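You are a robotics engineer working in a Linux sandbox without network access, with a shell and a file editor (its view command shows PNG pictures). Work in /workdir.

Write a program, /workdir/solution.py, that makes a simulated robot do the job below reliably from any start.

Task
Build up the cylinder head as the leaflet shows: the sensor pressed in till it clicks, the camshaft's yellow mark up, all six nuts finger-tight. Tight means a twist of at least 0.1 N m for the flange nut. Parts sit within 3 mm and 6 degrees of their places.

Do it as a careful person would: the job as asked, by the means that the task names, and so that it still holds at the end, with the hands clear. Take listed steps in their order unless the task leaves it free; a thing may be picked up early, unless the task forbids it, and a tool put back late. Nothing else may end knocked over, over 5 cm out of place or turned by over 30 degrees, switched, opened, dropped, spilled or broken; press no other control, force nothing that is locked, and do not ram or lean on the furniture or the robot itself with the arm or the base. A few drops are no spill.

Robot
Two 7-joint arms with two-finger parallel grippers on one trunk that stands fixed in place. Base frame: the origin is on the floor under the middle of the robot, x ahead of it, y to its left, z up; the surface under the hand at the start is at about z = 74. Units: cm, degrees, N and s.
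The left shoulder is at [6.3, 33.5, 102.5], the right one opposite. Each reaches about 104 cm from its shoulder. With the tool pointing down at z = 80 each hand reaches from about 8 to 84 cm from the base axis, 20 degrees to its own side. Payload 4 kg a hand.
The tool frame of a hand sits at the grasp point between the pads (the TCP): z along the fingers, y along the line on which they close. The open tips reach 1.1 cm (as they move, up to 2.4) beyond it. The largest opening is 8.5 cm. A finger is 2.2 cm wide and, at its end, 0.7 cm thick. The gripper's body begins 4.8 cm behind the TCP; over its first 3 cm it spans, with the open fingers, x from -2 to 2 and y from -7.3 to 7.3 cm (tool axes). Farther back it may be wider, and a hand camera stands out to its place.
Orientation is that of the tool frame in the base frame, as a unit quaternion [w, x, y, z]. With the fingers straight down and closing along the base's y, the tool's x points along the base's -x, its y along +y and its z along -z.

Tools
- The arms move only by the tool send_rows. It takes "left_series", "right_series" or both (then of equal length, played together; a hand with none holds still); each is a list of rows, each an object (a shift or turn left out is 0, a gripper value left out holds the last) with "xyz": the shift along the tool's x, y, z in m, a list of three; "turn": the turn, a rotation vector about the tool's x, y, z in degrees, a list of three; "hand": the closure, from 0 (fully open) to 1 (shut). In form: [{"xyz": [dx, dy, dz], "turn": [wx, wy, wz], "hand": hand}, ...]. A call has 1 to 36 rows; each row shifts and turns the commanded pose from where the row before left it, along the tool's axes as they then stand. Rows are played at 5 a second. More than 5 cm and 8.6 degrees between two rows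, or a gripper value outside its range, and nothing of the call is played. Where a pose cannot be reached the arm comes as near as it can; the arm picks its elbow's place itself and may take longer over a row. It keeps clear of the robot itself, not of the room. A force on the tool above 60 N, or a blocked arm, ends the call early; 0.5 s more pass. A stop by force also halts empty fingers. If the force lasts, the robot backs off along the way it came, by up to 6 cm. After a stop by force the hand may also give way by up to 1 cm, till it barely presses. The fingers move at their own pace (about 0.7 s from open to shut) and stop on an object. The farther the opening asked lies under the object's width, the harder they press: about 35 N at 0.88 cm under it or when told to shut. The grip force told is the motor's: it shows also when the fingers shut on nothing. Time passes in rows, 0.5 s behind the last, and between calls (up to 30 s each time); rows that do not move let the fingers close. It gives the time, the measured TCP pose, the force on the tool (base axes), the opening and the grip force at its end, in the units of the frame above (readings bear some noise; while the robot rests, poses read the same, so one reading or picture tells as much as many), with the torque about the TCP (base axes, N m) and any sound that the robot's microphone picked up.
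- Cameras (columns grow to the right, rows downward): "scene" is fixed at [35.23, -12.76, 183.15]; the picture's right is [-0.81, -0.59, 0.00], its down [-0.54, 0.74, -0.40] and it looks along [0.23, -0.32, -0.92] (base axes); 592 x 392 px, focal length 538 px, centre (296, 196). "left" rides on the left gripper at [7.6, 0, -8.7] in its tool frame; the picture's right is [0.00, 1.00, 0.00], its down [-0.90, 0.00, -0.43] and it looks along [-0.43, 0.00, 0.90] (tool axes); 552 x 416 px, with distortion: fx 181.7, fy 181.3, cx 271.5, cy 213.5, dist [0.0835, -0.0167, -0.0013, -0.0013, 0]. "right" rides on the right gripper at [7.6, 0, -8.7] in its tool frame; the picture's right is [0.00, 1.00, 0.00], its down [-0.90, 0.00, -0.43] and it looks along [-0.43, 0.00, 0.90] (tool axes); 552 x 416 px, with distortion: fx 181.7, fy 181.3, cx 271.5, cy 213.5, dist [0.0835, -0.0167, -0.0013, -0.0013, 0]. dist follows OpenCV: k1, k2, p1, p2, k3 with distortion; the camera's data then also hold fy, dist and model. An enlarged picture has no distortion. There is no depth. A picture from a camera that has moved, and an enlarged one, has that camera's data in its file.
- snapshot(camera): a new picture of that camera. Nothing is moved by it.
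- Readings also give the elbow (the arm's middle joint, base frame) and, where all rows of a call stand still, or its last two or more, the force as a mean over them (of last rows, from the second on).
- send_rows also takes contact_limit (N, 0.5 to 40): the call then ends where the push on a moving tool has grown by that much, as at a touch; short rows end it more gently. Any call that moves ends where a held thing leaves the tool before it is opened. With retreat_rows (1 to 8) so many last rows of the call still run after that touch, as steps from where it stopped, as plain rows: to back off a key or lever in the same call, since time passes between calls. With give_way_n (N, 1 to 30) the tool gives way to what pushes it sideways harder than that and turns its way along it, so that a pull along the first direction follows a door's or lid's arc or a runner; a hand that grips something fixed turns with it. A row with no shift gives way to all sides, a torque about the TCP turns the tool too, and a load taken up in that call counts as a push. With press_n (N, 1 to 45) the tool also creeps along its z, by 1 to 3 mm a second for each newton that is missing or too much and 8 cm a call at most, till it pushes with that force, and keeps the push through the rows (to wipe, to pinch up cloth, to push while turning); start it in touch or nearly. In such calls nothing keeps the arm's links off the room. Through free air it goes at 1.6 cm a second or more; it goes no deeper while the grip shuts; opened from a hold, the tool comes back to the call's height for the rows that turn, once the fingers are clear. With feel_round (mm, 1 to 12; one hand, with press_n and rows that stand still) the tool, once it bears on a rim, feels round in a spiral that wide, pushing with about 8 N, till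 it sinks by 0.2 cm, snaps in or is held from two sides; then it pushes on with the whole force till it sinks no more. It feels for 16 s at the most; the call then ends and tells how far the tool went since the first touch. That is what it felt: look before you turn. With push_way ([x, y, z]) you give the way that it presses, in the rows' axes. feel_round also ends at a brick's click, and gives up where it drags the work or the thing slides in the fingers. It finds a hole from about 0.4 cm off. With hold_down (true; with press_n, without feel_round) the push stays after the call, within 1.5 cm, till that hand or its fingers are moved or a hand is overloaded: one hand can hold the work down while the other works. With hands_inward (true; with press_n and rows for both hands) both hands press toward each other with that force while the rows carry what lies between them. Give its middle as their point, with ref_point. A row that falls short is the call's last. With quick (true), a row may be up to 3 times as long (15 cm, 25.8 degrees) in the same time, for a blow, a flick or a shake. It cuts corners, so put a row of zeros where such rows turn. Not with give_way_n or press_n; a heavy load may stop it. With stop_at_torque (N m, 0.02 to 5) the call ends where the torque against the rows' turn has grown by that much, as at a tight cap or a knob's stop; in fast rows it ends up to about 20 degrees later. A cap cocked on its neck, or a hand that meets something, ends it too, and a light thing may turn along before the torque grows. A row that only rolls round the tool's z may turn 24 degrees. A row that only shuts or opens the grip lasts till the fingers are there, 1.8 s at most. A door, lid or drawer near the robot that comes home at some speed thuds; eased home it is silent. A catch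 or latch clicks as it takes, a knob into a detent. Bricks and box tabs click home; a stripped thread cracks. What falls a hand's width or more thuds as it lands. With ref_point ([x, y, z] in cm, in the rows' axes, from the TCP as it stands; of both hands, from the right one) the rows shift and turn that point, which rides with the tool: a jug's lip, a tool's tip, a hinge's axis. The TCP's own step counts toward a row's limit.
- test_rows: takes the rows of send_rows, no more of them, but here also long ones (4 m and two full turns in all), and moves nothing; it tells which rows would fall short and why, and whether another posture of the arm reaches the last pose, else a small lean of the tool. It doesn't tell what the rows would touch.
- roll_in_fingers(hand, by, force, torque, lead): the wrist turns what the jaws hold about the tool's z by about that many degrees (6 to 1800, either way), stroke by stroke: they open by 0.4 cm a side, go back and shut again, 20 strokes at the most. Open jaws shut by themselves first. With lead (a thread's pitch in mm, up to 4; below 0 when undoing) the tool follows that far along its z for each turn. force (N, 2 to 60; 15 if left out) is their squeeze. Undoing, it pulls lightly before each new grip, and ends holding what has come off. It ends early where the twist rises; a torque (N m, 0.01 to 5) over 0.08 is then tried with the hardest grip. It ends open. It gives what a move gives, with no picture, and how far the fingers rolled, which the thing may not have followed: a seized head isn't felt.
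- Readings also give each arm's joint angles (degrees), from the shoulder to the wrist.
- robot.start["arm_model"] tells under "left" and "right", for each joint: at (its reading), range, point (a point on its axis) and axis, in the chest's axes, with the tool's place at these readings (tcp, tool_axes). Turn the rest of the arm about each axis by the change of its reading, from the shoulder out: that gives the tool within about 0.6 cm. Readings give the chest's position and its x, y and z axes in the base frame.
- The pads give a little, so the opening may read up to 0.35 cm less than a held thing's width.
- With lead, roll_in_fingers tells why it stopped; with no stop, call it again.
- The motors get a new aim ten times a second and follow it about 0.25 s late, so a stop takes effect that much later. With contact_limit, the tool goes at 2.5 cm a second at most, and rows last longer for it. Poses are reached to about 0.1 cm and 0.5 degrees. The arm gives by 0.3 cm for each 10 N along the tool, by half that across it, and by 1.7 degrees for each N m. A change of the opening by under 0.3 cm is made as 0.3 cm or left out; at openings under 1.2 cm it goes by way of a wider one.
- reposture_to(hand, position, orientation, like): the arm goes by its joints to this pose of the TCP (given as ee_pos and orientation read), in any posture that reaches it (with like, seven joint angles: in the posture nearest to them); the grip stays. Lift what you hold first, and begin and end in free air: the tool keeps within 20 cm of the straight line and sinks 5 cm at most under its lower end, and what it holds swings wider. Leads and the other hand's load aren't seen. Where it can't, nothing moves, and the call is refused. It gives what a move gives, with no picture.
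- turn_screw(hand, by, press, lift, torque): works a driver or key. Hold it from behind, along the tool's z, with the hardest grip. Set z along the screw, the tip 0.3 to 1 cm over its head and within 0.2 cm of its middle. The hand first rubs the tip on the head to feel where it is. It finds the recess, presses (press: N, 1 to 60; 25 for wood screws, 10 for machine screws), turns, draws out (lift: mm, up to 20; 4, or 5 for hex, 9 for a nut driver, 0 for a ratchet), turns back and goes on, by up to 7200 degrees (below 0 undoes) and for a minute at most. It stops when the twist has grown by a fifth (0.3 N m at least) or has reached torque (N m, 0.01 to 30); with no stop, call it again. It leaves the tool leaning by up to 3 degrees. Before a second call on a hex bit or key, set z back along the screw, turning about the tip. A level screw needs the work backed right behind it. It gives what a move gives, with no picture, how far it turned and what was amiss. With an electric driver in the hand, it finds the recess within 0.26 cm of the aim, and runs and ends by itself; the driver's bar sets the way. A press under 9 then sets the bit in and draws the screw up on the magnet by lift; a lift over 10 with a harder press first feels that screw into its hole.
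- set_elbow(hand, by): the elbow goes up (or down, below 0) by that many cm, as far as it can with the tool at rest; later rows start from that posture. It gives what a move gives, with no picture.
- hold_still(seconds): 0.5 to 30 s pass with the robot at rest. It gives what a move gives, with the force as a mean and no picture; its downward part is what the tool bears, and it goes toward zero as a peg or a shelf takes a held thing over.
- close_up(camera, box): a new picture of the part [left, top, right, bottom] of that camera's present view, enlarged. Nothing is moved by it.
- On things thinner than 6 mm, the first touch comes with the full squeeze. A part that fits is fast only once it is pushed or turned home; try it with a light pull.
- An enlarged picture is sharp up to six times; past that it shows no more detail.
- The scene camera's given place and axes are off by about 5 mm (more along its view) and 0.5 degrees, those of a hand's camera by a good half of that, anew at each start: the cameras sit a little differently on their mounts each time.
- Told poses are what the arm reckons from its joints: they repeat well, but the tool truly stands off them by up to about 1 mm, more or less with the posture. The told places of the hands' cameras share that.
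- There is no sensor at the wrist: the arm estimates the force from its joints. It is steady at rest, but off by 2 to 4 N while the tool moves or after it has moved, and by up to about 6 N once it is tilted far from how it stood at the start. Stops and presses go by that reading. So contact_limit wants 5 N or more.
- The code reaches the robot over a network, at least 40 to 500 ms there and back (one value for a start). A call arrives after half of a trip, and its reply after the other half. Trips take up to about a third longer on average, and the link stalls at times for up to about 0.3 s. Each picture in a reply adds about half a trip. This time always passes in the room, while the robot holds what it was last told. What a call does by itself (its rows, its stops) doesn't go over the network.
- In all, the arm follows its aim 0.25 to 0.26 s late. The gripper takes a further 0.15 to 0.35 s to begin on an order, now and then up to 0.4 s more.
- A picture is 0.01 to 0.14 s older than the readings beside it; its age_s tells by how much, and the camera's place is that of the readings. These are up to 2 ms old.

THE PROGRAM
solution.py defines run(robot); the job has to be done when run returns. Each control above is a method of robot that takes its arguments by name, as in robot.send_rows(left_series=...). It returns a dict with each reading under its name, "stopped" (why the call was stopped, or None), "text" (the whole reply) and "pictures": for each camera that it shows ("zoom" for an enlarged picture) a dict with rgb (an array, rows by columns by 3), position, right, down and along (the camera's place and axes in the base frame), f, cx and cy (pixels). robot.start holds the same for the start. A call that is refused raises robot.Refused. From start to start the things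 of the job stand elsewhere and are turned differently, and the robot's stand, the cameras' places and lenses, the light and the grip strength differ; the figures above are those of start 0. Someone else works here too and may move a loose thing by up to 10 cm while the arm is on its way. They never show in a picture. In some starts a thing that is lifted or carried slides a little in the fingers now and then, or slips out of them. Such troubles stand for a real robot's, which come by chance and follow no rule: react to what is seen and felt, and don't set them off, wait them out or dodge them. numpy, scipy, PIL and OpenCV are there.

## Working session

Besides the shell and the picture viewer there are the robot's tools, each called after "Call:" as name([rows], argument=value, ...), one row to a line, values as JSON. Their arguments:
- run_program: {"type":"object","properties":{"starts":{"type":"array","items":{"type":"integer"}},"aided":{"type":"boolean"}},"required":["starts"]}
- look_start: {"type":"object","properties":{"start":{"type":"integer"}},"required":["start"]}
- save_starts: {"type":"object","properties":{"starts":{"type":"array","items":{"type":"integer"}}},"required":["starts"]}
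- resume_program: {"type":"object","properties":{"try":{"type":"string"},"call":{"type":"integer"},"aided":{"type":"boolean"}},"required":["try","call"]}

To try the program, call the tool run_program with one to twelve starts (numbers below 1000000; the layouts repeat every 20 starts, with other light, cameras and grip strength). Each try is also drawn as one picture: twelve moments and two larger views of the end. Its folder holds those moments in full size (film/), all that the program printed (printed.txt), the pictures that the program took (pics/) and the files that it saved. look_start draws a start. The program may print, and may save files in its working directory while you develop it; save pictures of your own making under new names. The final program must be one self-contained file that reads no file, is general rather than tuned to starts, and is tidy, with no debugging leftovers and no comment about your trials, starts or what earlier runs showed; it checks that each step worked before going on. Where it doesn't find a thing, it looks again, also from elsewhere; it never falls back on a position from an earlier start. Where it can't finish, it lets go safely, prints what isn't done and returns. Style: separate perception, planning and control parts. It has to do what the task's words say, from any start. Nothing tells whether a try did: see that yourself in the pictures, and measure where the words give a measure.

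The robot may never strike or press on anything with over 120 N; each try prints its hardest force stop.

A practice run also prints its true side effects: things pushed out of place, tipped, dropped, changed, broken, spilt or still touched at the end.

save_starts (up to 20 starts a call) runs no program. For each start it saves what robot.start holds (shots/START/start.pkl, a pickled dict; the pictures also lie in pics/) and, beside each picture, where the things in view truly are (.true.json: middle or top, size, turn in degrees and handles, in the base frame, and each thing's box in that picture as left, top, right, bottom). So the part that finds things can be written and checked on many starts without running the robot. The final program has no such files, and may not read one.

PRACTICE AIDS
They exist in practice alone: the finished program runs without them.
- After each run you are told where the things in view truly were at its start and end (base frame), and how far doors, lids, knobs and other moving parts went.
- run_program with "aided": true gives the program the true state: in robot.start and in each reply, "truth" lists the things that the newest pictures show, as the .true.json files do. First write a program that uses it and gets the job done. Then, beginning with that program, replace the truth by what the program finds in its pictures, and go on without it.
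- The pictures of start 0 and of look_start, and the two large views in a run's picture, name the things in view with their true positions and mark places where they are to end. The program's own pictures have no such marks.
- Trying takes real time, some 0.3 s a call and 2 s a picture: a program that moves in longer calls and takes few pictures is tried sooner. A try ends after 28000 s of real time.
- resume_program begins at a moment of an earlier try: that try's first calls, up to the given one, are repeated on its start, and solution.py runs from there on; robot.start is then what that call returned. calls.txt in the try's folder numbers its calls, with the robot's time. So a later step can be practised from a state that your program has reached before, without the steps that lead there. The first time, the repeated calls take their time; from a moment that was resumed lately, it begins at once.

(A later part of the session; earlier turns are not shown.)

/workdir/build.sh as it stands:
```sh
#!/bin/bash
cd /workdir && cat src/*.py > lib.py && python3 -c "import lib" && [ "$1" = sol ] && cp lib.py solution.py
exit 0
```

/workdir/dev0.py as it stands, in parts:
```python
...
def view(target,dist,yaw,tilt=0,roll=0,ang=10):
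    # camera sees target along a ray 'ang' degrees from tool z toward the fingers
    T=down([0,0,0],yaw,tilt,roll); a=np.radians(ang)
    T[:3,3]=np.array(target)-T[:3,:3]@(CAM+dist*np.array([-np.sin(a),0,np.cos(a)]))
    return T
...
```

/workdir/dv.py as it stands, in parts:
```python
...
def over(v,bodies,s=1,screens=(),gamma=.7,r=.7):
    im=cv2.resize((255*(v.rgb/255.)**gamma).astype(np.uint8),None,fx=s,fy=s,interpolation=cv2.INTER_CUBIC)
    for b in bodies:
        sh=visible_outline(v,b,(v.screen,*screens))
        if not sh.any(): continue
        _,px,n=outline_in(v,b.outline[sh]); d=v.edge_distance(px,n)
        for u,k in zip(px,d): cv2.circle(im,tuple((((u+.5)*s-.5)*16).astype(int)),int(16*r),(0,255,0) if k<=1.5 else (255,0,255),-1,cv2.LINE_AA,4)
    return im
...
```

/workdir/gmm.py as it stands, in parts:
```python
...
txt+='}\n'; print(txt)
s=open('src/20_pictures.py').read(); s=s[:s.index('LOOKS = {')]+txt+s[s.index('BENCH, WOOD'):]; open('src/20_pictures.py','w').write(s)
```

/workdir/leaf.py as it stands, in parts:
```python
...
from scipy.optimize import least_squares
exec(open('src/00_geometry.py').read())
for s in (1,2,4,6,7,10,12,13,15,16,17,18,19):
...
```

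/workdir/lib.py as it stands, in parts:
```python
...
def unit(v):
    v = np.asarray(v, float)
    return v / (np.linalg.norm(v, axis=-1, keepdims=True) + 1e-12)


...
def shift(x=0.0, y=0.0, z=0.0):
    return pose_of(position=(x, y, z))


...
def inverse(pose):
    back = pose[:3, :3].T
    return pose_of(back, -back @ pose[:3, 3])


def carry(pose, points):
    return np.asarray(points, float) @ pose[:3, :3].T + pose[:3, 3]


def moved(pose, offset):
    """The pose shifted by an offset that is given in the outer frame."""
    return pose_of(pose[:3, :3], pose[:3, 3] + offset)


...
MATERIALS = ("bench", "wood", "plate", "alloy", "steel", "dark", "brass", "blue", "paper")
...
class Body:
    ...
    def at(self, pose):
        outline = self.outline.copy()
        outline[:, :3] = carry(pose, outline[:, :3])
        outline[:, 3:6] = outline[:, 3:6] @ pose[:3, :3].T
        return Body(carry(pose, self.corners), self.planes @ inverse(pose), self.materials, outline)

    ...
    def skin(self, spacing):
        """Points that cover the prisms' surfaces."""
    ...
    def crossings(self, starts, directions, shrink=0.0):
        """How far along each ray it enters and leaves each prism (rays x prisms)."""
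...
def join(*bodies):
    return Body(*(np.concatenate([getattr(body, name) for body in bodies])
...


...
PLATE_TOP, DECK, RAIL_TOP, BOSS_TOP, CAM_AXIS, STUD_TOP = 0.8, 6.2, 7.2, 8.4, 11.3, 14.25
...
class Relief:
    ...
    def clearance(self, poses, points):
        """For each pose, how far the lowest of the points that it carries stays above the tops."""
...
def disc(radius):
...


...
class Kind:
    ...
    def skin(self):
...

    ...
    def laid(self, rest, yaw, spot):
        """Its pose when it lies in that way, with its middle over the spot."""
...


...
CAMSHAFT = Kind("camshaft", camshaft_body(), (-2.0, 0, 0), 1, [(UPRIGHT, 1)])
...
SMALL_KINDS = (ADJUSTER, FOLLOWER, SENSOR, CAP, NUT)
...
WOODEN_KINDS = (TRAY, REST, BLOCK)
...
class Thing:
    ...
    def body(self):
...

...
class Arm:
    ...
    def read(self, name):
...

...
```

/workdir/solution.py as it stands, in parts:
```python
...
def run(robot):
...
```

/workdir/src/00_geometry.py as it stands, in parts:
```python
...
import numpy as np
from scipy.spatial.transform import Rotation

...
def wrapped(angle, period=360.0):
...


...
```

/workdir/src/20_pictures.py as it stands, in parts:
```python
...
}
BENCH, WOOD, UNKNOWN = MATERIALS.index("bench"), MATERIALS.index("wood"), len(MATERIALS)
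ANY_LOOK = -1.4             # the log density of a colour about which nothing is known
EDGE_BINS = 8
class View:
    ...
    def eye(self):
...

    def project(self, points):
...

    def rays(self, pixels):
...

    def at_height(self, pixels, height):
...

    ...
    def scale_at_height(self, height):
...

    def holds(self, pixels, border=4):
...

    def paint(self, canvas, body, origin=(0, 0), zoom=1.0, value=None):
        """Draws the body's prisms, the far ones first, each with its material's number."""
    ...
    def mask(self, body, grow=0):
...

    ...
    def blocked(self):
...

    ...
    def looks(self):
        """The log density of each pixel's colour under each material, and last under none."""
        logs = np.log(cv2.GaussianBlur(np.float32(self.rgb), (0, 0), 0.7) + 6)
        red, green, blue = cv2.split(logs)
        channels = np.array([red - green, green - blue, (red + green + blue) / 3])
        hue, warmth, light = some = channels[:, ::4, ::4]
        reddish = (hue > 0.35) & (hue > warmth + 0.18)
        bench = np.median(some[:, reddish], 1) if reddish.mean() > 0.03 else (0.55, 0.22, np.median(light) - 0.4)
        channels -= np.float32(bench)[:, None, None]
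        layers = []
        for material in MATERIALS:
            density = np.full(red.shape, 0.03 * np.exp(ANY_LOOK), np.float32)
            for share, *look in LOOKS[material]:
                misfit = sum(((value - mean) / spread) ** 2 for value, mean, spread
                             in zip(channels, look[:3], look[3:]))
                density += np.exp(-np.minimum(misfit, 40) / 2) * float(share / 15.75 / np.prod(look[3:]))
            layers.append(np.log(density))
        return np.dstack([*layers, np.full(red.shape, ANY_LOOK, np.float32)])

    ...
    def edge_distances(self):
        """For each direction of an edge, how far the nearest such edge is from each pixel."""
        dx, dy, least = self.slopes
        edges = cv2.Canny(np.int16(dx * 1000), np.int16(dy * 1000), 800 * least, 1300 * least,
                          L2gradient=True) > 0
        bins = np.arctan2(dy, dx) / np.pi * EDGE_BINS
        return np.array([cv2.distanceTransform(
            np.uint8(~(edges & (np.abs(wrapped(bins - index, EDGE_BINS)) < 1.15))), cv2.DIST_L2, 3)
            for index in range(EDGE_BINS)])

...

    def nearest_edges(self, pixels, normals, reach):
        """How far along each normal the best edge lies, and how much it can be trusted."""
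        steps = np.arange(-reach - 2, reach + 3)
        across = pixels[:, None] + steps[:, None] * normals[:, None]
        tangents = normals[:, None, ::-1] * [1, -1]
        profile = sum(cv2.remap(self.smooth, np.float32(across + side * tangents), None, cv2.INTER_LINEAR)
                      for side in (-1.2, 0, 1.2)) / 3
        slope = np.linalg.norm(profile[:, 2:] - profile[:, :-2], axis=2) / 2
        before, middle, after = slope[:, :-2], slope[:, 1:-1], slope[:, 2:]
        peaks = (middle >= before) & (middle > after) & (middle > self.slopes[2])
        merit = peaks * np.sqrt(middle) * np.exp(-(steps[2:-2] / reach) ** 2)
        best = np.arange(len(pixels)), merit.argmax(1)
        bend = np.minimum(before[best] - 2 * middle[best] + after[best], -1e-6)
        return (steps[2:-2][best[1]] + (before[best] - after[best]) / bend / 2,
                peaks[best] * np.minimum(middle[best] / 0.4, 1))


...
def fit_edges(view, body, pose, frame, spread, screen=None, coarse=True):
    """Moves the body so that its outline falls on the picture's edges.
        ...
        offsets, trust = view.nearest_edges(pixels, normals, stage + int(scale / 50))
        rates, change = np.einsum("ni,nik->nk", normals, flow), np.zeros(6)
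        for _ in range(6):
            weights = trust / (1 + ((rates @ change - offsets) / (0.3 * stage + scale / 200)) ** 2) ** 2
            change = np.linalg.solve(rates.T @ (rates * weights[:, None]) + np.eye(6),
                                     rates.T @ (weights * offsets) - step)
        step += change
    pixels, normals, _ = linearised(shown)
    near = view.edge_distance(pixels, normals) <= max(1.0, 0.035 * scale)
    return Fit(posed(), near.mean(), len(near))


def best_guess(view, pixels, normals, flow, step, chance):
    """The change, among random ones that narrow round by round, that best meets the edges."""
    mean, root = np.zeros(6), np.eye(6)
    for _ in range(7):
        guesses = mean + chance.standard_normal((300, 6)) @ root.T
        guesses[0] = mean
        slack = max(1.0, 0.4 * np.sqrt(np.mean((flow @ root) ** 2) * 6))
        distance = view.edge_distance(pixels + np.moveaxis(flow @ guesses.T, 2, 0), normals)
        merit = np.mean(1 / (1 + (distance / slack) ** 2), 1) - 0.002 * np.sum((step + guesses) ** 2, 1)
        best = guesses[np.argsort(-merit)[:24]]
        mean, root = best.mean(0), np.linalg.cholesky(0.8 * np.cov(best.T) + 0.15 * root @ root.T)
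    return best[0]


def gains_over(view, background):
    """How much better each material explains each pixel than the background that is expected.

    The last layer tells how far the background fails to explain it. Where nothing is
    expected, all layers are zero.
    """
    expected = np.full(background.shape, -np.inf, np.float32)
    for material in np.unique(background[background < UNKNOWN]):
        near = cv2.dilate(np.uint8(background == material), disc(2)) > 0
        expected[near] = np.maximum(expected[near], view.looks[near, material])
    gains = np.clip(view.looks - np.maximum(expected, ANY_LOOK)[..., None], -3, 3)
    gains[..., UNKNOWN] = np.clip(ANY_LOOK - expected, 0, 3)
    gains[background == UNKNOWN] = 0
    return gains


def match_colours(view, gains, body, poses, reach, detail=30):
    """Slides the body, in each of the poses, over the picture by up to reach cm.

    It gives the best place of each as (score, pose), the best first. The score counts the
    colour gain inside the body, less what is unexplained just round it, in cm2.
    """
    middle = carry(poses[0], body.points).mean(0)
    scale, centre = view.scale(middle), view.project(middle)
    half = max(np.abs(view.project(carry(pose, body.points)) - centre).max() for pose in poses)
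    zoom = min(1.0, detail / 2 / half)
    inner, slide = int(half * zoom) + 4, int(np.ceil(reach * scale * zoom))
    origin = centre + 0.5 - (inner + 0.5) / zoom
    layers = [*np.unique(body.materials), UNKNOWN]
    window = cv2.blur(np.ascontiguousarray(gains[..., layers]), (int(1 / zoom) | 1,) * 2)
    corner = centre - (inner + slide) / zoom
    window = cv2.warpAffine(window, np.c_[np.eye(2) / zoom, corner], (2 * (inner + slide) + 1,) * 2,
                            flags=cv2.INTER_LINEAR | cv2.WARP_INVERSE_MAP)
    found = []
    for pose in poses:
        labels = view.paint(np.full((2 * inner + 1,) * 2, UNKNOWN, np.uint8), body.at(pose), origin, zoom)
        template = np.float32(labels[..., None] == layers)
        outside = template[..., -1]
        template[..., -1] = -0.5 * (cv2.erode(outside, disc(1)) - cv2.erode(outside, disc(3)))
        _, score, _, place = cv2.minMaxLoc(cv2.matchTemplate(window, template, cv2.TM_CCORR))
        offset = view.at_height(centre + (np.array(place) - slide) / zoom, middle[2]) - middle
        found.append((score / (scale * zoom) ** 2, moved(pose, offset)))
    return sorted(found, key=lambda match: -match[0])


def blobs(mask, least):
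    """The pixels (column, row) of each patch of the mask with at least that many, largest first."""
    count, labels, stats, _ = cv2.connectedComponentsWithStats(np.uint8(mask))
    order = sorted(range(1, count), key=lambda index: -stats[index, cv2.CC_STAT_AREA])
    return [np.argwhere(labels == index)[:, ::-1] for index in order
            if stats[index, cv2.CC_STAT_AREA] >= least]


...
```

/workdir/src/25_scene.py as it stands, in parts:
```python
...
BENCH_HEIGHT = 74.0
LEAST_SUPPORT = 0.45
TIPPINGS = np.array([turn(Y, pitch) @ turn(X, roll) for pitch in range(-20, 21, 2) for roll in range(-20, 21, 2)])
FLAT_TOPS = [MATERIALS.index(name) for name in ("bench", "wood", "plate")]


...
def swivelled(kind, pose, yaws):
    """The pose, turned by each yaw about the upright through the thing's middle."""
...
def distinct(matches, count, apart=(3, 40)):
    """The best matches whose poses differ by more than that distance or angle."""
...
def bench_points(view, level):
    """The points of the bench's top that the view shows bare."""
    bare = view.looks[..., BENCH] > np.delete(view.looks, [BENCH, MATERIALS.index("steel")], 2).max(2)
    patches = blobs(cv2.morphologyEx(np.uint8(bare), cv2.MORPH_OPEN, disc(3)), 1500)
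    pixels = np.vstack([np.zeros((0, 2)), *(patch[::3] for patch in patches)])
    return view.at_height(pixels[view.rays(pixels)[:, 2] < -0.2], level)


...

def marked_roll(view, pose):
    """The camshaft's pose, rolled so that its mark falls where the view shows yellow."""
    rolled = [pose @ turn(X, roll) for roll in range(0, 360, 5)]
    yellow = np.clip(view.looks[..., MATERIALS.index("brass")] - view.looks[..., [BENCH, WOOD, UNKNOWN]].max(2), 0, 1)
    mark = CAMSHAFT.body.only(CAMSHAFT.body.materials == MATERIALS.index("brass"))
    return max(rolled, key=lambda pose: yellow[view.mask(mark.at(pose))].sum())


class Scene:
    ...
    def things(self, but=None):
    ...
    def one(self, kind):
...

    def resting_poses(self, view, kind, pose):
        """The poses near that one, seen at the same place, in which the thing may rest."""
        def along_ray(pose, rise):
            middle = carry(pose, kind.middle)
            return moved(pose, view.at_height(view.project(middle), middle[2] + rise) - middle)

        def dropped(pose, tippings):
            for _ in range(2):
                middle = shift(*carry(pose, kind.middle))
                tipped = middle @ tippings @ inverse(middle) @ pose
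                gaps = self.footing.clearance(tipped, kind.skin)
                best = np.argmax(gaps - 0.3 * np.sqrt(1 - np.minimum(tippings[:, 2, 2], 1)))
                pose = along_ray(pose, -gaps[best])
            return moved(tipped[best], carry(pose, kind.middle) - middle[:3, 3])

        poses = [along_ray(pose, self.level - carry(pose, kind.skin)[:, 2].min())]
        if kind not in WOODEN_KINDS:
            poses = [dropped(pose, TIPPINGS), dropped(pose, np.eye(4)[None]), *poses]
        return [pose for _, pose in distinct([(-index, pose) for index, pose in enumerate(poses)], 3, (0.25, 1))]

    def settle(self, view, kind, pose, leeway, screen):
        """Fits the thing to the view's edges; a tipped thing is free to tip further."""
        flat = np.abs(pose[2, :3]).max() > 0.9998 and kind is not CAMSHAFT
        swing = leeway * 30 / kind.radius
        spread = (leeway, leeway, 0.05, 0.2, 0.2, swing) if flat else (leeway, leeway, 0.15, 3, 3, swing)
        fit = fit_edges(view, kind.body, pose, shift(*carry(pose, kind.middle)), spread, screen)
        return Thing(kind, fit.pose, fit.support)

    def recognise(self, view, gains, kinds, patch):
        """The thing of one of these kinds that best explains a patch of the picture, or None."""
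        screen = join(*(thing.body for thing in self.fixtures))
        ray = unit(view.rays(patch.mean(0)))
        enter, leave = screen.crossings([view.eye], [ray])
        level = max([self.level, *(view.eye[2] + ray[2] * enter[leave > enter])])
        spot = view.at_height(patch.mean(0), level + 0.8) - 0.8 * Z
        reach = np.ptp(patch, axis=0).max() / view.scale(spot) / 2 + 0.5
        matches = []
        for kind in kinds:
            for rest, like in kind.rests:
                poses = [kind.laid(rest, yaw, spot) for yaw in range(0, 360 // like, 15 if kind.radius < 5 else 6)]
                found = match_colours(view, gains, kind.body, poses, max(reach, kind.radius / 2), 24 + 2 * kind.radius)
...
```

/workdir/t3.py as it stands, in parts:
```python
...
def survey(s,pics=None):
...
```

View /workdir/v/a.png

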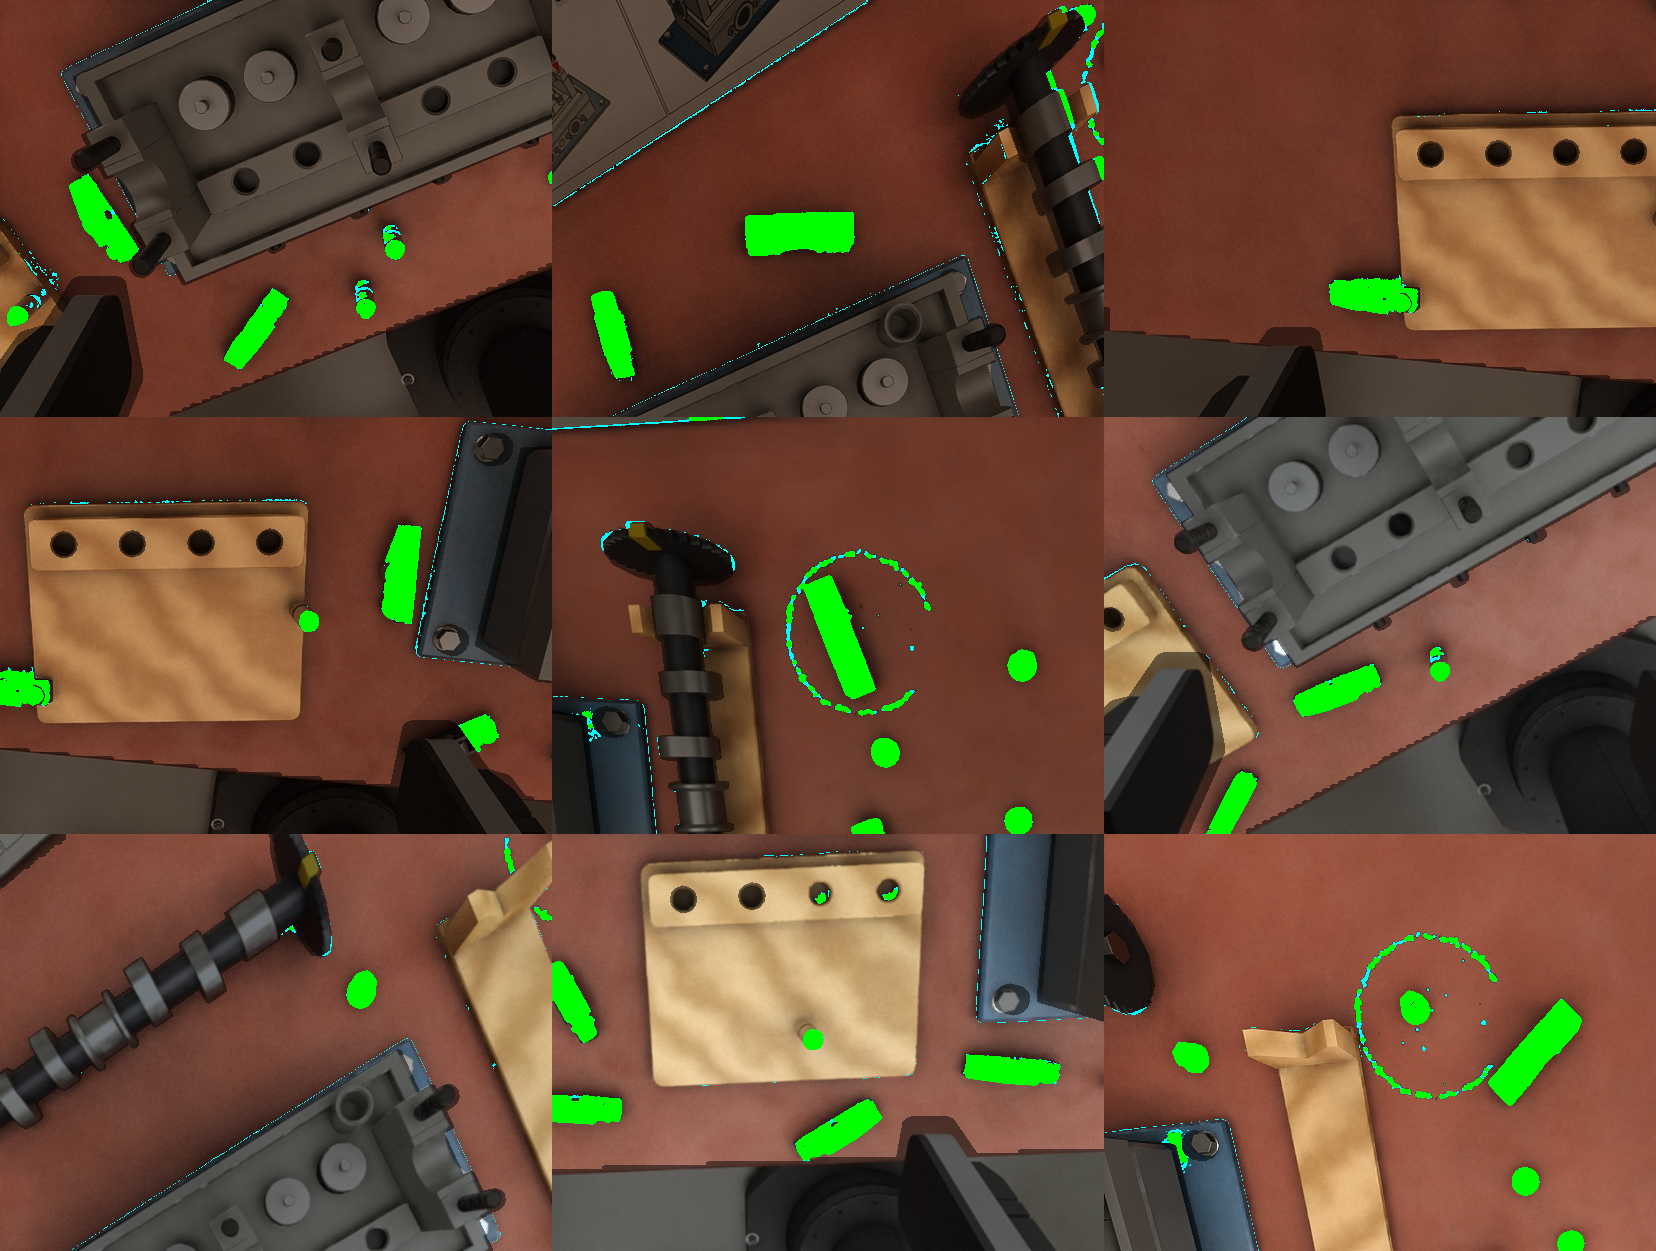

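```bash
cd /workdir && export OMP_NUM_THREADS=1 OPENBLAS_NUM_THREADS=1 && python3 - <<'E'
s=open('src/25_scene.py').read()
s=s[:s.index('    def resting_poses(')]
s+='''    def resting_poses(self, view, kind, pose):
        """The poses near that one, seen at the same place, in which the thing may rest."""
        def along_ray(pose, rise):
            middle = carry(pose, kind.middle)
            return moved(pose, view.at_height(view.project(middle), middle[2] + rise) - middle)

        def dropped(pose, tippings):
            for _ in range(3):
                middle = shift(*carry(pose, kind.middle))
                tipped = middle @ tippings @ inverse(middle) @ pose
                gaps = self.footing.clearance(tipped, kind.skin)
                best = np.argmax(gaps - 0.3 * np.sqrt(1 - np.minimum(tippings[:, 2, 2], 1)))
                if abs(gaps[best]) < 0.1:
                    return [along_ray(tipped[best], -gaps[best])]
                pose = along_ray(pose, -gaps[best])
            return []

        lowest = carry(pose, kind.skin)[:, 2].min()
        on_bench = along_ray(pose, self.level - lowest)
        if kind in WOODEN_KINDS:
            return [on_bench]
        poses = [resting for start in (on_bench, along_ray(on_bench, PLATE_TOP), pose)
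                 for tippings in (np.eye(4)[None], TIPPINGS)[kind is CAMSHAFT:] for resting in dropped(start, tippings)]
        return [pose for _, pose in distinct([(-index, pose) for index, pose in enumerate(poses)], 3, (0.3, 3))]

    def settle(self, view, kind, pose, leeway, screen):
        """Fits the thing to the view's edges; a tipped thing is free to tip further."""
        swing = leeway * 30 / kind.radius
        spread = (leeway, leeway, 0.05, 0.2, 0.2, swing)
        if is_tipped(pose) or kind is CAMSHAFT:
            spread = (leeway, leeway, 0.15, 3, 3, swing)
        fit = fit_edges(view, kind.body, pose, shift(*carry(pose, kind.middle)), spread, screen)
        return Thing(kind, fit.pose, fit.support)

    def recognise(self, view, gains, kinds, patch):
        """The thing of one of these kinds that best explains a patch of the picture, or None."""
        screen = join(*(thing.body for thing in self.fixtures))
        ray = unit(view.rays(patch[len(patch) // 2]))
        enter, leave = screen.crossings([view.eye], [ray])
        level = max([self.level, *(view.eye[2] + ray[2] * enter[leave > enter])]) if kinds[0].radius < 4 else self.level
        spot = view.at_height(patch.mean(0), level + 0.8) - 0.8 * Z
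        size = np.linalg.norm(patch - patch.mean(0), axis=1).max() / view.scale(spot)
        matches = []
        for kind in [kind for kind in kinds if kind.radius < 4 * size]:
            for rest, like in kind.rests:
                poses = [kind.laid(rest, yaw, spot) for yaw in range(0, 360 // like, 15 if kind.radius < 5 else 6)]
                found = match_colours(view, gains, kind.body, poses, max(size, kind.radius / 2), 24 + 2 * kind.radius)
                matches += [(*match, kind) for match in distinct(found, 2)]
        matches.sort(key=lambda match: -match[0])
        best = 0.0, None
        for score, pose, kind in matches[:5]:
            if score < max(0.7 * matches[0][0], 0.25 * kind.radius ** 2):
                continue
            _, pose = match_colours(view, gains, kind.body, swivelled(kind, pose, range(-6, 7, 3)), 0.5, 70)[0]
            for resting in self.resting_poses(view, kind, pose):
                if kind is CAMSHAFT:
                    resting = marked_roll(view, resting)
                thing = self.settle(view, kind, resting, 0.12 + 0.015 * kind.radius, screen)
                merit = thing.support + 0.7 * score / matches[0][0] - 0.03 * is_tipped(resting)
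                if merit > best[0] and thing.support > LEAST_SUPPORT:
                    best = merit, thing
        return best[1]

    def shows(self, view, thing):
        """Whether the view shows enough of the thing to judge by."""
        points = thing.skin[::len(thing.kind.skin) // 60]
        points = points[view.holds(view.project(points))]
        column, row = np.int32(view.project(points)).T
        points = points[~view.blocked[row, column]]
        if len(points) < (52 if thing.kind in SMALL_KINDS else 40):
            return False
        enter, leave = self.head.body.crossings(points, unit(view.eye - points), 0.1)
        return np.sum(~np.any(leave > np.maximum(enter, 0), 1)) > 35

    def observe(self, view, kinds, beliefs, afresh=None):
        """Brings the beliefs about things of these kinds in line with the view."""
        doubted = []
        for thing in [thing for thing in beliefs if thing.kind in kinds and self.shows(view, thing)]:
            again = self.settle(view, thing.kind, thing.pose, 0.1, self.screen(but=thing))
            if again.support > max(0.6, thing.support - 0.1) and thing is not afresh:
                thing.pose, thing.support = again.pose, again.support
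            else:
                beliefs.remove(thing)
                doubted.append(thing)
        gains = self.gains(view, self.things())
        scale = view.scale_at_height(self.level)
        odd = cv2.morphologyEx(np.uint8(gains[..., WOOD if kinds is WOODEN_KINDS else UNKNOWN] > 1.2),
                               cv2.MORPH_CLOSE, disc(1))
        for thing in doubted:
            region = view.mask(thing.body) & gains.any(2)
            if region.any() and odd[region].mean() < 0.15:
                doubted = [other for other in doubted if other is not thing]
        while True:
            wanted = [kind for kind in kinds if kind in SMALL_KINDS or not self.one(kind)]
            solid = cv2.morphologyEx(odd, cv2.MORPH_OPEN, disc(0.3 * scale))
            patches = wanted and blobs(solid, 0.5 * (scale * min(kind.radius for kind in wanted) ** 0.7) ** 2)
            if not patches:
                break
            thing = self.recognise(view, gains, wanted, patches[0])
            covered = thing and view.mask(thing.body, 0.2 * scale)
            if thing and np.any(solid[covered]) and self.shows(view, thing):
                beliefs.append(thing)
                gains[covered], odd[covered] = 0, 0
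                doubted = [other for other in doubted if (
                    np.linalg.norm(other.middle - thing.middle) > 1.5 if thing.kind in SMALL_KINDS
                    else other.kind is not thing.kind)]
            else:
                odd[patches[0][:, 1], patches[0][:, 0]] = 0
        beliefs += doubted
'''
s=s.replace('''def marked_roll(''','''def is_tipped(pose):
    return np.abs(pose[2, :3]).max() < np.cos(np.radians(1.5)) and abs(pose[2, 2]) > 0.1 or abs(pose[2, 2]) > 0.03 and abs(pose[2, 2]) <= 0.1


def marked_roll(''').replace("LEAST_SUPPORT = 0.45","LEAST_SUPPORT = 0.38")
s=s.replace('''    return np.abs(pose[2, :3]).max() < np.cos(np.radians(1.5)) and abs(pose[2, 2]) > 0.1 or abs(pose[2, 2]) > 0.03 and abs(pose[2, 2]) <= 0.1
''','''    return np.abs(pose[2, :3]).max() < np.cos(np.radians(1.5))
''')
open('src/25_scene.py','w').write(s)
s=open('src/20_pictures.py').read()
s=s.replace('''    gains[background == UNKNOWN] = 0
''','''    gains[..., STEEL] = np.maximum(gains[..., STEEL], -0.3)     # polished steel mirrors the background
    gains[background == UNKNOWN] = 0
''').replace('BENCH, WOOD, UNKNOWN = MATERIALS.index("bench"), MATERIALS.index("wood"), len(MATERIALS)','BENCH, WOOD, PLATE, ALLOY, STEEL, DARK, BRASS, BLUE, PAPER, UNKNOWN = range(len(MATERIALS) + 1)')
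open('src/20_pictures.py','w').write(s)
s=open('src/25_scene.py').read()
s=s.replace('MATERIALS.index("steel")','STEEL').replace('MATERIALS.index("brass")','BRASS').replace('FLAT_TOPS = [MATERIALS.index(name) for name in ("bench", "wood", "plate")]\n','').replace("FLAT_TOPS","(BENCH, WOOD, PLATE)")
open('src/25_scene.py','w').write(s)
E
./build.sh; python3 t3.py 20 36 26 32 37 38 27; python3 -c "
import cProfile,pstats,t3
cProfile.run('t3.survey(32)','v/p'); pstats.Stats('v/p').sort_stats('cumtime').print_stats(28)" | cut -c1-120 | tail -32
```

```text
20 {'head': 1, 'leaflet': 1, 'tray': 1, 'block': 1, 'camshaft': 1, 'sensor': 1, 'follower': 6, 'adjuster': 4, 'nut': 7, 'cap': 3}
   off camshaft [ 40.1 -63.4  78.1] [ 0.68  0.33 -1.86] 0.5
   low [('camshaft', 0.5, [22.0, 3.0, 2.0]), ('lash adjuster', 0.61, [-39.0, 4.0, 2.0]), ('lash adjuster', 0.64, [-31.0, 8.0, 2.0]), ('flange nut', 0.5, [19.0, 12.0, 1.0]), ('roller follower', 0.44, [25.0, 8.0, 1.0]), ('roller follower', 0.42, [25.0, 12.0, 1.0])]
   time 2.9 24.7
36 {'head': 1, 'leaflet': 1, 'tray': 1, 'rest': 1, 'block': 1, 'camshaft': 1, 'cap': 3, 'sensor': 1, 'follower': 4, 'adjuster': 4, 'nut': 6}
   low []
   time 2.9 14.6
26 {'head': 1, 'leaflet': 1, 'block': 1, 'tray': 1, 'camshaft': 1, 'follower': 6, 'adjuster': 4, 'cap': 3, 'sensor': 1, 'nut': 8}
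   off camshaft [ 68.1 -14.6  78.1] [-0.08  0.69 -1.63] 0.4
   low [('camshaft', 0.4, [20.0, 3.0, 2.0]), ('lash adjuster', 0.62, [-36.0, 10.0, 2.0]), ('flange nut', 0.47, [18.0, -11.0, 1.0]), ('flange nut', 0.42, [17.0, 12.0, 1.0]), ('roller follower', 0.51, [23.0, 12.0, 1.0]), ('roller follower', 0.45, [23.0, 5.0, 1.0])]
   time 3.1 24.0
32 {'head': 1, 'leaflet': 1, 'rest': 1, 'block': 1, 'tray': 1, 'camshaft': 1, 'cap': 3, 'follower': 4, 'sensor': 1, 'adjuster': 5, 'nut': 6}
   low [('lash adjuster', 0.64, [-27.0, -10.0, 1.0])]
   time 2.4 16.4
37 {'head': 1, 'leaflet': 1, 'block': 1, 'tray': 1, 'camshaft': 1, 'follower': 7, 'adjuster': 4, 'nut': 8, 'sensor': 1, 'cap': 4}
   off roller follower [55.8 29.7 75.3] [ 0.43 -0.34  0.34] 0.66
   off camshaft [71.3 -5.3 78.1] [ 0.15  0.67 -1.4 ] 0.5
   low [('camshaft', 0.5, [21.0, 6.0, 3.0]), ('sensor', 0.65, [-42.0, -4.0, 1.0]), ('lash adjuster', 0.58, [-18.0, -7.0, 1.0]), ('lash adjuster', 0.64, [-30.0, 6.0, 2.0]), ('flange nut', 0.42, [20.0, -8.0, 1.0]), ('flange nut', 0.4, [16.0, 15.0, 1.0]), ('roller follower', 0.41, [24.0, 8.0, 1.0]), ('roller follower', 0.5, [22.0, 15.0, 1.0]), ('roller follower', 0.4, [24.0, 4.0, 1.0]), ('bearing cap', 0.48, [33.0, 16.0, 1.0])]
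   time 2.6 26.2
38 {'head': 1, 'leaflet': 1, 'rest': 1, 'tray': 1, 'block': 1, 'camshaft': 1, 'follower': 4, 'adjuster': 3, 'nut': 6, 'sensor': 1, 'cap': 3}
   off lash adjuster [87.9 21.1 75.8] [-14.59   4.2   -0.05] 0.53
   low [('lash adjuster', 0.53, [-29.0, 7.0, 2.0])]
   time 2.2 12.8
27 {'head': 1, 'leaflet': 1, 'rest': 1, 'tray': 1, 'block': 1, 'camshaft': 1, 'cap': 3, 'follower': 4, 'adjuster': 4, 'nut': 6, 'sensor': 1}
   low [('camshaft', 0.46, [4.0, -11.0, 2.0]), ('sensor', 0.61, [-26.0, -14.0, 1.0]), ('roller follower', 0.64, [-15.0, 2.0, 1.0]), ('lash adjuster', 0.5, [-34.0, 8.0, 2.0])]
   time 2.5 16.1

   ncalls  tottime  percall  cumtime  percall filename:lineno(function)
        1    0.000    0.000   17.696   17.696 {built-in method builtins.exec}
        1    0.003    0.003   17.696   17.696 <string>:1(<module>)
        1    0.001    0.001   17.693   17.693 /workdir/t3.py:5(survey)
       18    0.020    0.001   16.456    0.914 /workdir/lib.py:1073(observe)
       32    0.019    0.001   14.382    0.449 /workdir/lib.py:1033(recognise)
      489    0.725    0.001   10.943    0.022 /workdir/lib.py:811(match_colours)
     6620    7.515    0.001    7.515    0.001 {matchTemplate}
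      141    0.077    0.001    4.128    0.029 /workdir/lib.py:739(fit_edges)
      135    0.003    0.000    3.909    0.029 /workdir/lib.py:1024(settle)
      282    0.675    0.002    2.750    0.010 /workdir/lib.py:780(best_guess)
     2115    0.494    0.000    1.695    0.001 /workdir/lib.py:685(edge_distance)
       14    0.024    0.002    0.774    0.055 /workdir/lib.py:674(edge_distances)
     6751    0.187    0.000    0.764    0.000 /workdir/lib.py:625(paint)
       18    0.005    0.000    0.719    0.040 /workdir/lib.py:988(gains)
       19    0.215    0.011    0.635    0.033 /workdir/lib.py:794(gains_over)
    69147    0.626    0.000    0.626    0.000 {method 'reduce' of 'numpy.ufunc' objects}
      423    0.077    0.000    0.544    0.001 /workdir/lib.py:722(visible_outline)
    24069    0.227    0.000    0.529    0.000 /workdir/lib.py:603(project)
        1    0.000    0.000    0.521    0.521 /workdir/lib.py:927(find_leaflet)
        1    0.001    0.001    0.521    0.521 /workdir/lib.py:899(find_large)
      846    0.042    0.000    0.500    0.001 /workdir/lib.py:751(linearised)
      923    0.176    0.000    0.466    0.001 /workdir/lib.py:190(crossings)
     6345    0.017    0.000    0.412    0.000 /workdir/lib.py:687(<genexpr>)
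      112    0.394    0.004    0.394    0.004 /workdir/lib.py:88(wrapped)
      489    0.391    0.001    0.391    0.001 {built-in method numpy.ascontiguousarray}
```

```bash
cd /workdir && export OMP_NUM_THREADS=1 OPENBLAS_NUM_THREADS=1 && python3 - <<'E'
s=open('src/00_geometry.py').read()
s=s.replace("from scipy.spatial","from scipy import fft\nfrom scipy.spatial")
open('src/00_geometry.py','w').write(s)
s=open('src/20_pictures.py').read()
old=s[s.index('    found = []\n    for pose in poses:'):s.index('def blobs(')]
new='''    templates = []
    for pose in poses:
        labels = view.paint(np.full((2 * inner + 1,) * 2, UNKNOWN, np.uint8), body.at(pose), origin, zoom)
        template = np.float32(labels == np.array(layers)[:, None, None])
        template[-1] = -0.5 * (cv2.erode(template[-1], disc(1)) - cv2.erode(template[-1], disc(3)))
        templates.append(template)
    shape = (fft.next_fast_len(len(window), True),) * 2
    spectra = fft.rfft2(np.moveaxis(window, 2, 0), shape) * fft.rfft2(templates, shape).conj()
    found = []
    for pose, scores in zip(poses, fft.irfft2(spectra.sum(1), shape)[:, :2 * slide + 1, :2 * slide + 1]):
        _, score, _, place = cv2.minMaxLoc(scores)
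        offset = view.at_height(centre + (np.array(place) - slide) / zoom, middle[2]) - middle
        found.append((score / (scale * zoom) ** 2, moved(pose, offset)))
    return sorted(found, key=lambda match: -match[0])


'''
s=s.replace(old,new)
old=s[s.index('    window = cv2.blur('):s.index('    templates = []')]
new='''    corner, finer = centre - (inner + slide + 0.25) / zoom, 2 * (2 * (inner + slide) + 1)
    window = np.dstack([cv2.resize(
        cv2.warpAffine(gains[layer], np.c_[np.eye(2) / zoom / 2, corner], (finer, finer),
                       flags=cv2.INTER_LINEAR | cv2.WARP_INVERSE_MAP),
        None, fx=0.5, fy=0.5, interpolation=cv2.INTER_AREA) for layer in layers])
'''
s=s.replace(old,new).replace("np.moveaxis(window, 2, 0)","window").replace("window = np.dstack([cv2","window = np.array([cv2").replace("fft.next_fast_len(len(window), True)","fft.next_fast_len(finer // 2, True)")
s=s.replace("return np.dstack([*layers, np.full(red.shape, ANY_LOOK, np.float32)])","return np.array([*layers, np.full(red.shape, ANY_LOOK, np.float32)])")
old=s[s.index('    expected = np.full(background.shape'):s.index('def match_colours')]
new='''    expected = np.full(background.shape, -np.inf, np.float32)
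    for material in (BENCH, WOOD, PLATE):
        near = cv2.dilate(np.uint8(background == material), disc(2)) > 0
        np.maximum(expected, view.looks[material], out=expected, where=near)
    gains = np.clip(view.looks - np.maximum(expected, ANY_LOOK), -3, 3)
    gains[UNKNOWN] = np.clip(ANY_LOOK - expected, 0, 3)
    gains[STEEL] = np.maximum(gains[STEEL], -0.3)                   # it mirrors the background
    gains[WOOD] = np.maximum(gains[WOOD], gains[UNKNOWN] - 3)       # other things may lie on it
    return gains * (background != UNKNOWN)


'''
s=s.replace(old,new)
old=s[s.index('        bins = np.arctan2(dy, dx)'):s.index('    def nearest_edges')]
new='''        rows, columns = np.nonzero(edges)
        bins = np.arctan2(dy[edges], dx[edges]) / np.pi * EDGE_BINS
        elsewhere = np.ones((EDGE_BINS, *edges.shape), np.uint8)
        elsewhere[:, rows, columns] = np.abs(wrapped(bins - np.arange(EDGE_BINS)[:, None], EDGE_BINS)) > 1.15
        return np.array([cv2.distanceTransform(layer, cv2.DIST_L2, 3) for layer in elsewhere])

    def edge_distance(self, columns, rows, normals):
        bins = np.int32(np.round(np.arctan2(normals[:, 1], normals[:, 0]) / np.pi * EDGE_BINS)) % EDGE_BINS
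        width, height = np.int32(self.size)
        columns, rows = np.int32(columns + 0.5).clip(0, width - 1), np.int32(rows + 0.5).clip(0, height - 1)
        return self.edge_distances.take((bins * height + rows) * width + columns)

'''
s=s.replace(old,new)
s=s.replace("view.edge_distance(pixels, normals) <=","view.edge_distance(*pixels.T, normals) <=")
s=s.replace("distance = view.edge_distance(pixels + np.moveaxis(flow @ guesses.T, 2, 0), normals)","""distance = view.edge_distance(
            *(np.float32(pixels[:, axis] + guesses @ flow[:, axis].T) for axis in (0, 1)), normals)""")
open('src/20_pictures.py','w').write(s)
s=open('src/25_scene.py').read()
s=s.replace("view.looks[..., BENCH] > np.delete(view.looks, [BENCH, STEEL], 2).max(2)","view.looks[BENCH] > np.delete(view.looks, [BENCH, STEEL], 0).max(0)")
s=s.replace("view.looks[..., BRASS] - view.looks[..., [BENCH, WOOD, UNKNOWN]].max(2)","view.looks[BRASS] - view.looks[[BENCH, WOOD, UNKNOWN]].max(0)")
s=s.replace("gains[..., WOOD if","gains[WOOD if").replace("gains.any(2)","gains.any(0)").replace("gains[covered], odd","gains[:, covered], odd")
s=s.replace("poses, max(size, kind.radius / 2), 24 + 2 * kind.radius)","poses, reach, 22 + 2 * kind.radius)").replace("            for rest, like in kind.rests:\n                poses","            reach = abs(size - kind.radius) + 0.15 * kind.radius + 0.5\n            for rest, like in kind.rests:\n                poses")
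s=s.replace("def settle(self, view, kind, pose, leeway, screen):","def settle(self, view, kind, pose, leeway, screen, coarse=True):").replace("spread, screen)\n        return Thing","spread, screen, coarse)\n        return Thing").replace("0.1, self.screen(but=thing))","0.1, self.screen(but=thing), False)")
open('src/25_scene.py','w').write(s)
s=open('dv.py').read().replace("v.edge_distance(px,n)","v.edge_distance(*px.T,n)"); open('dv.py','w').write(s)
E
./build.sh; python3 t3.py 20 36 26 32 37 38 27; python3 -c "
import cProfile,pstats,t3
cProfile.run('t3.survey(32)','v/p'); pstats.Stats('v/p').sort_stats('cumtime').print_stats(20)" | cut -c1-120 | tail -21
```

```text
20 {'head': 1, 'leaflet': 1, 'tray': 1, 'rest': 1, 'block': 1, 'camshaft': 1, 'sensor': 1, 'follower': 4, 'adjuster': 4, 'nut': 6, 'cap': 3}
   off flange nut [ 48.3 -83.   74.6] [-0.25  0.05 -0.06] 0.8
   low [('camshaft', 0.61, [23.0, 3.0, 4.0]), ('lash adjuster', 0.63, [-9.0, 11.0, 2.0]), ('lash adjuster', 0.61, [-39.0, 4.0, 2.0]), ('lash adjuster', 0.61, [-31.0, 8.0, 2.0])]
   time 1.0 5.3
36 {'head': 1, 'leaflet': 1, 'tray': 1, 'rest': 1, 'block': 1, 'camshaft': 1, 'cap': 3, 'sensor': 1, 'follower': 4, 'adjuster': 4, 'nut': 6}
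   off camshaft [64.1 36.7 78.1] [-0.09  0.27  0.19] 0.62
   low [('camshaft', 0.62, [26.0, 6.0, 4.0])]
   time 1.0 5.3
26 {'head': 1, 'leaflet': 1, 'rest': 1, 'block': 1, 'tray': 1, 'camshaft': 1, 'follower': 4, 'adjuster': 4, 'cap': 3, 'sensor': 1, 'nut': 6}
   low [('lash adjuster', 0.61, [-36.0, 10.0, 2.0])]
   time 1.1 5.1
32 {'head': 1, 'leaflet': 1, 'rest': 1, 'tray': 1, 'block': 1, 'camshaft': 1, 'cap': 3, 'follower': 4, 'sensor': 1, 'adjuster': 5, 'nut': 6}
   low [('lash adjuster', 0.57, [-27.0, -10.0, 1.0])]
   time 1.2 5.9
37 {'head': 1, 'leaflet': 1, 'rest': 1, 'block': 1, 'tray': 1, 'camshaft': 1, 'follower': 4, 'adjuster': 4, 'nut': 6, 'sensor': 1, 'cap': 3}
   off roller follower [55.8 29.7 75.3] [ 0.43 -0.34  0.34] 0.65
   off lash adjuster [71.9 46.8 75.8] [-0.97  0.36 -1.2 ] 0.42
   low [('sensor', 0.65, [-42.0, -4.0, 1.0]), ('lash adjuster', 0.58, [-18.0, -7.0, 1.0]), ('lash adjuster', 0.42, [-31.0, 5.0, 1.0])]
   time 1.2 5.6
38 {'head': 1, 'leaflet': 1, 'rest': 1, 'tray': 1, 'block': 1, 'camshaft': 1, 'follower': 4, 'adjuster': 3, 'nut': 6, 'sensor': 1, 'cap': 3}
   off lash adjuster [87.9 21.1 75.8] [-14.59   4.2   -0.05] 0.52
   low [('flange nut', 0.62, [15.0, 11.0, 1.0]), ('sensor', 0.62, [-42.0, -5.0, 1.0]), ('lash adjuster', 0.52, [-29.0, 7.0, 2.0])]
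   time 1.1 5.0
27 {'head': 1, 'leaflet': 1, 'rest': 1, 'tray': 1, 'block': 1, 'camshaft': 1, 'cap': 3, 'follower': 4, 'adjuster': 4, 'nut': 6, 'sensor': 1}
   low [('camshaft', 0.46, [4.0, -11.0, 2.0]), ('sensor', 0.61, [-26.0, -14.0, 1.0]), ('roller follower', 0.64, [-15.0, 2.0, 1.0]), ('lash adjuster', 0.51, [-34.0, 8.0, 2.0])]
   time 1.4 6.9
        1    0.005    0.005    7.296    7.296 <string>:1(<module>)
        1    0.001    0.001    7.291    7.291 /workdir/t3.py:5(survey)
       18    0.017    0.001    6.496    0.361 /workdir/lib.py:1083(observe)
       33    0.016    0.000    5.252    0.159 /workdir/lib.py:1042(recognise)
      147    0.073    0.000    2.709    0.018 /workdir/lib.py:742(fit_edges)
      141    0.003    0.000    2.571    0.018 /workdir/lib.py:1033(settle)
      495    0.184    0.000    2.263    0.005 /workdir/lib.py:815(match_colours)
      258    0.187    0.001    1.128    0.004 /workdir/lib.py:783(best_guess)
     1953    0.123    0.000    0.634    0.000 /workdir/lib.py:687(edge_distance)
     6783    0.142    0.000    0.589    0.000 /workdir/lib.py:626(paint)
    68597    0.581    0.000    0.581    0.000 {method 'reduce' of 'numpy.ufunc' objects}
       18    0.005    0.000    0.568    0.032 /workdir/lib.py:997(gains)
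    24083    0.209    0.000    0.510    0.000 /workdir/lib.py:604(project)
      405    0.050    0.000    0.501    0.001 /workdir/lib.py:725(visible_outline)
      846    0.041    0.000    0.494    0.001 /workdir/lib.py:754(linearised)
       19    0.056    0.003    0.472    0.025 /workdir/lib.py:798(gains_over)
       16    0.168    0.010    0.443    0.028 /workdir/lib.py:643(looks)
```

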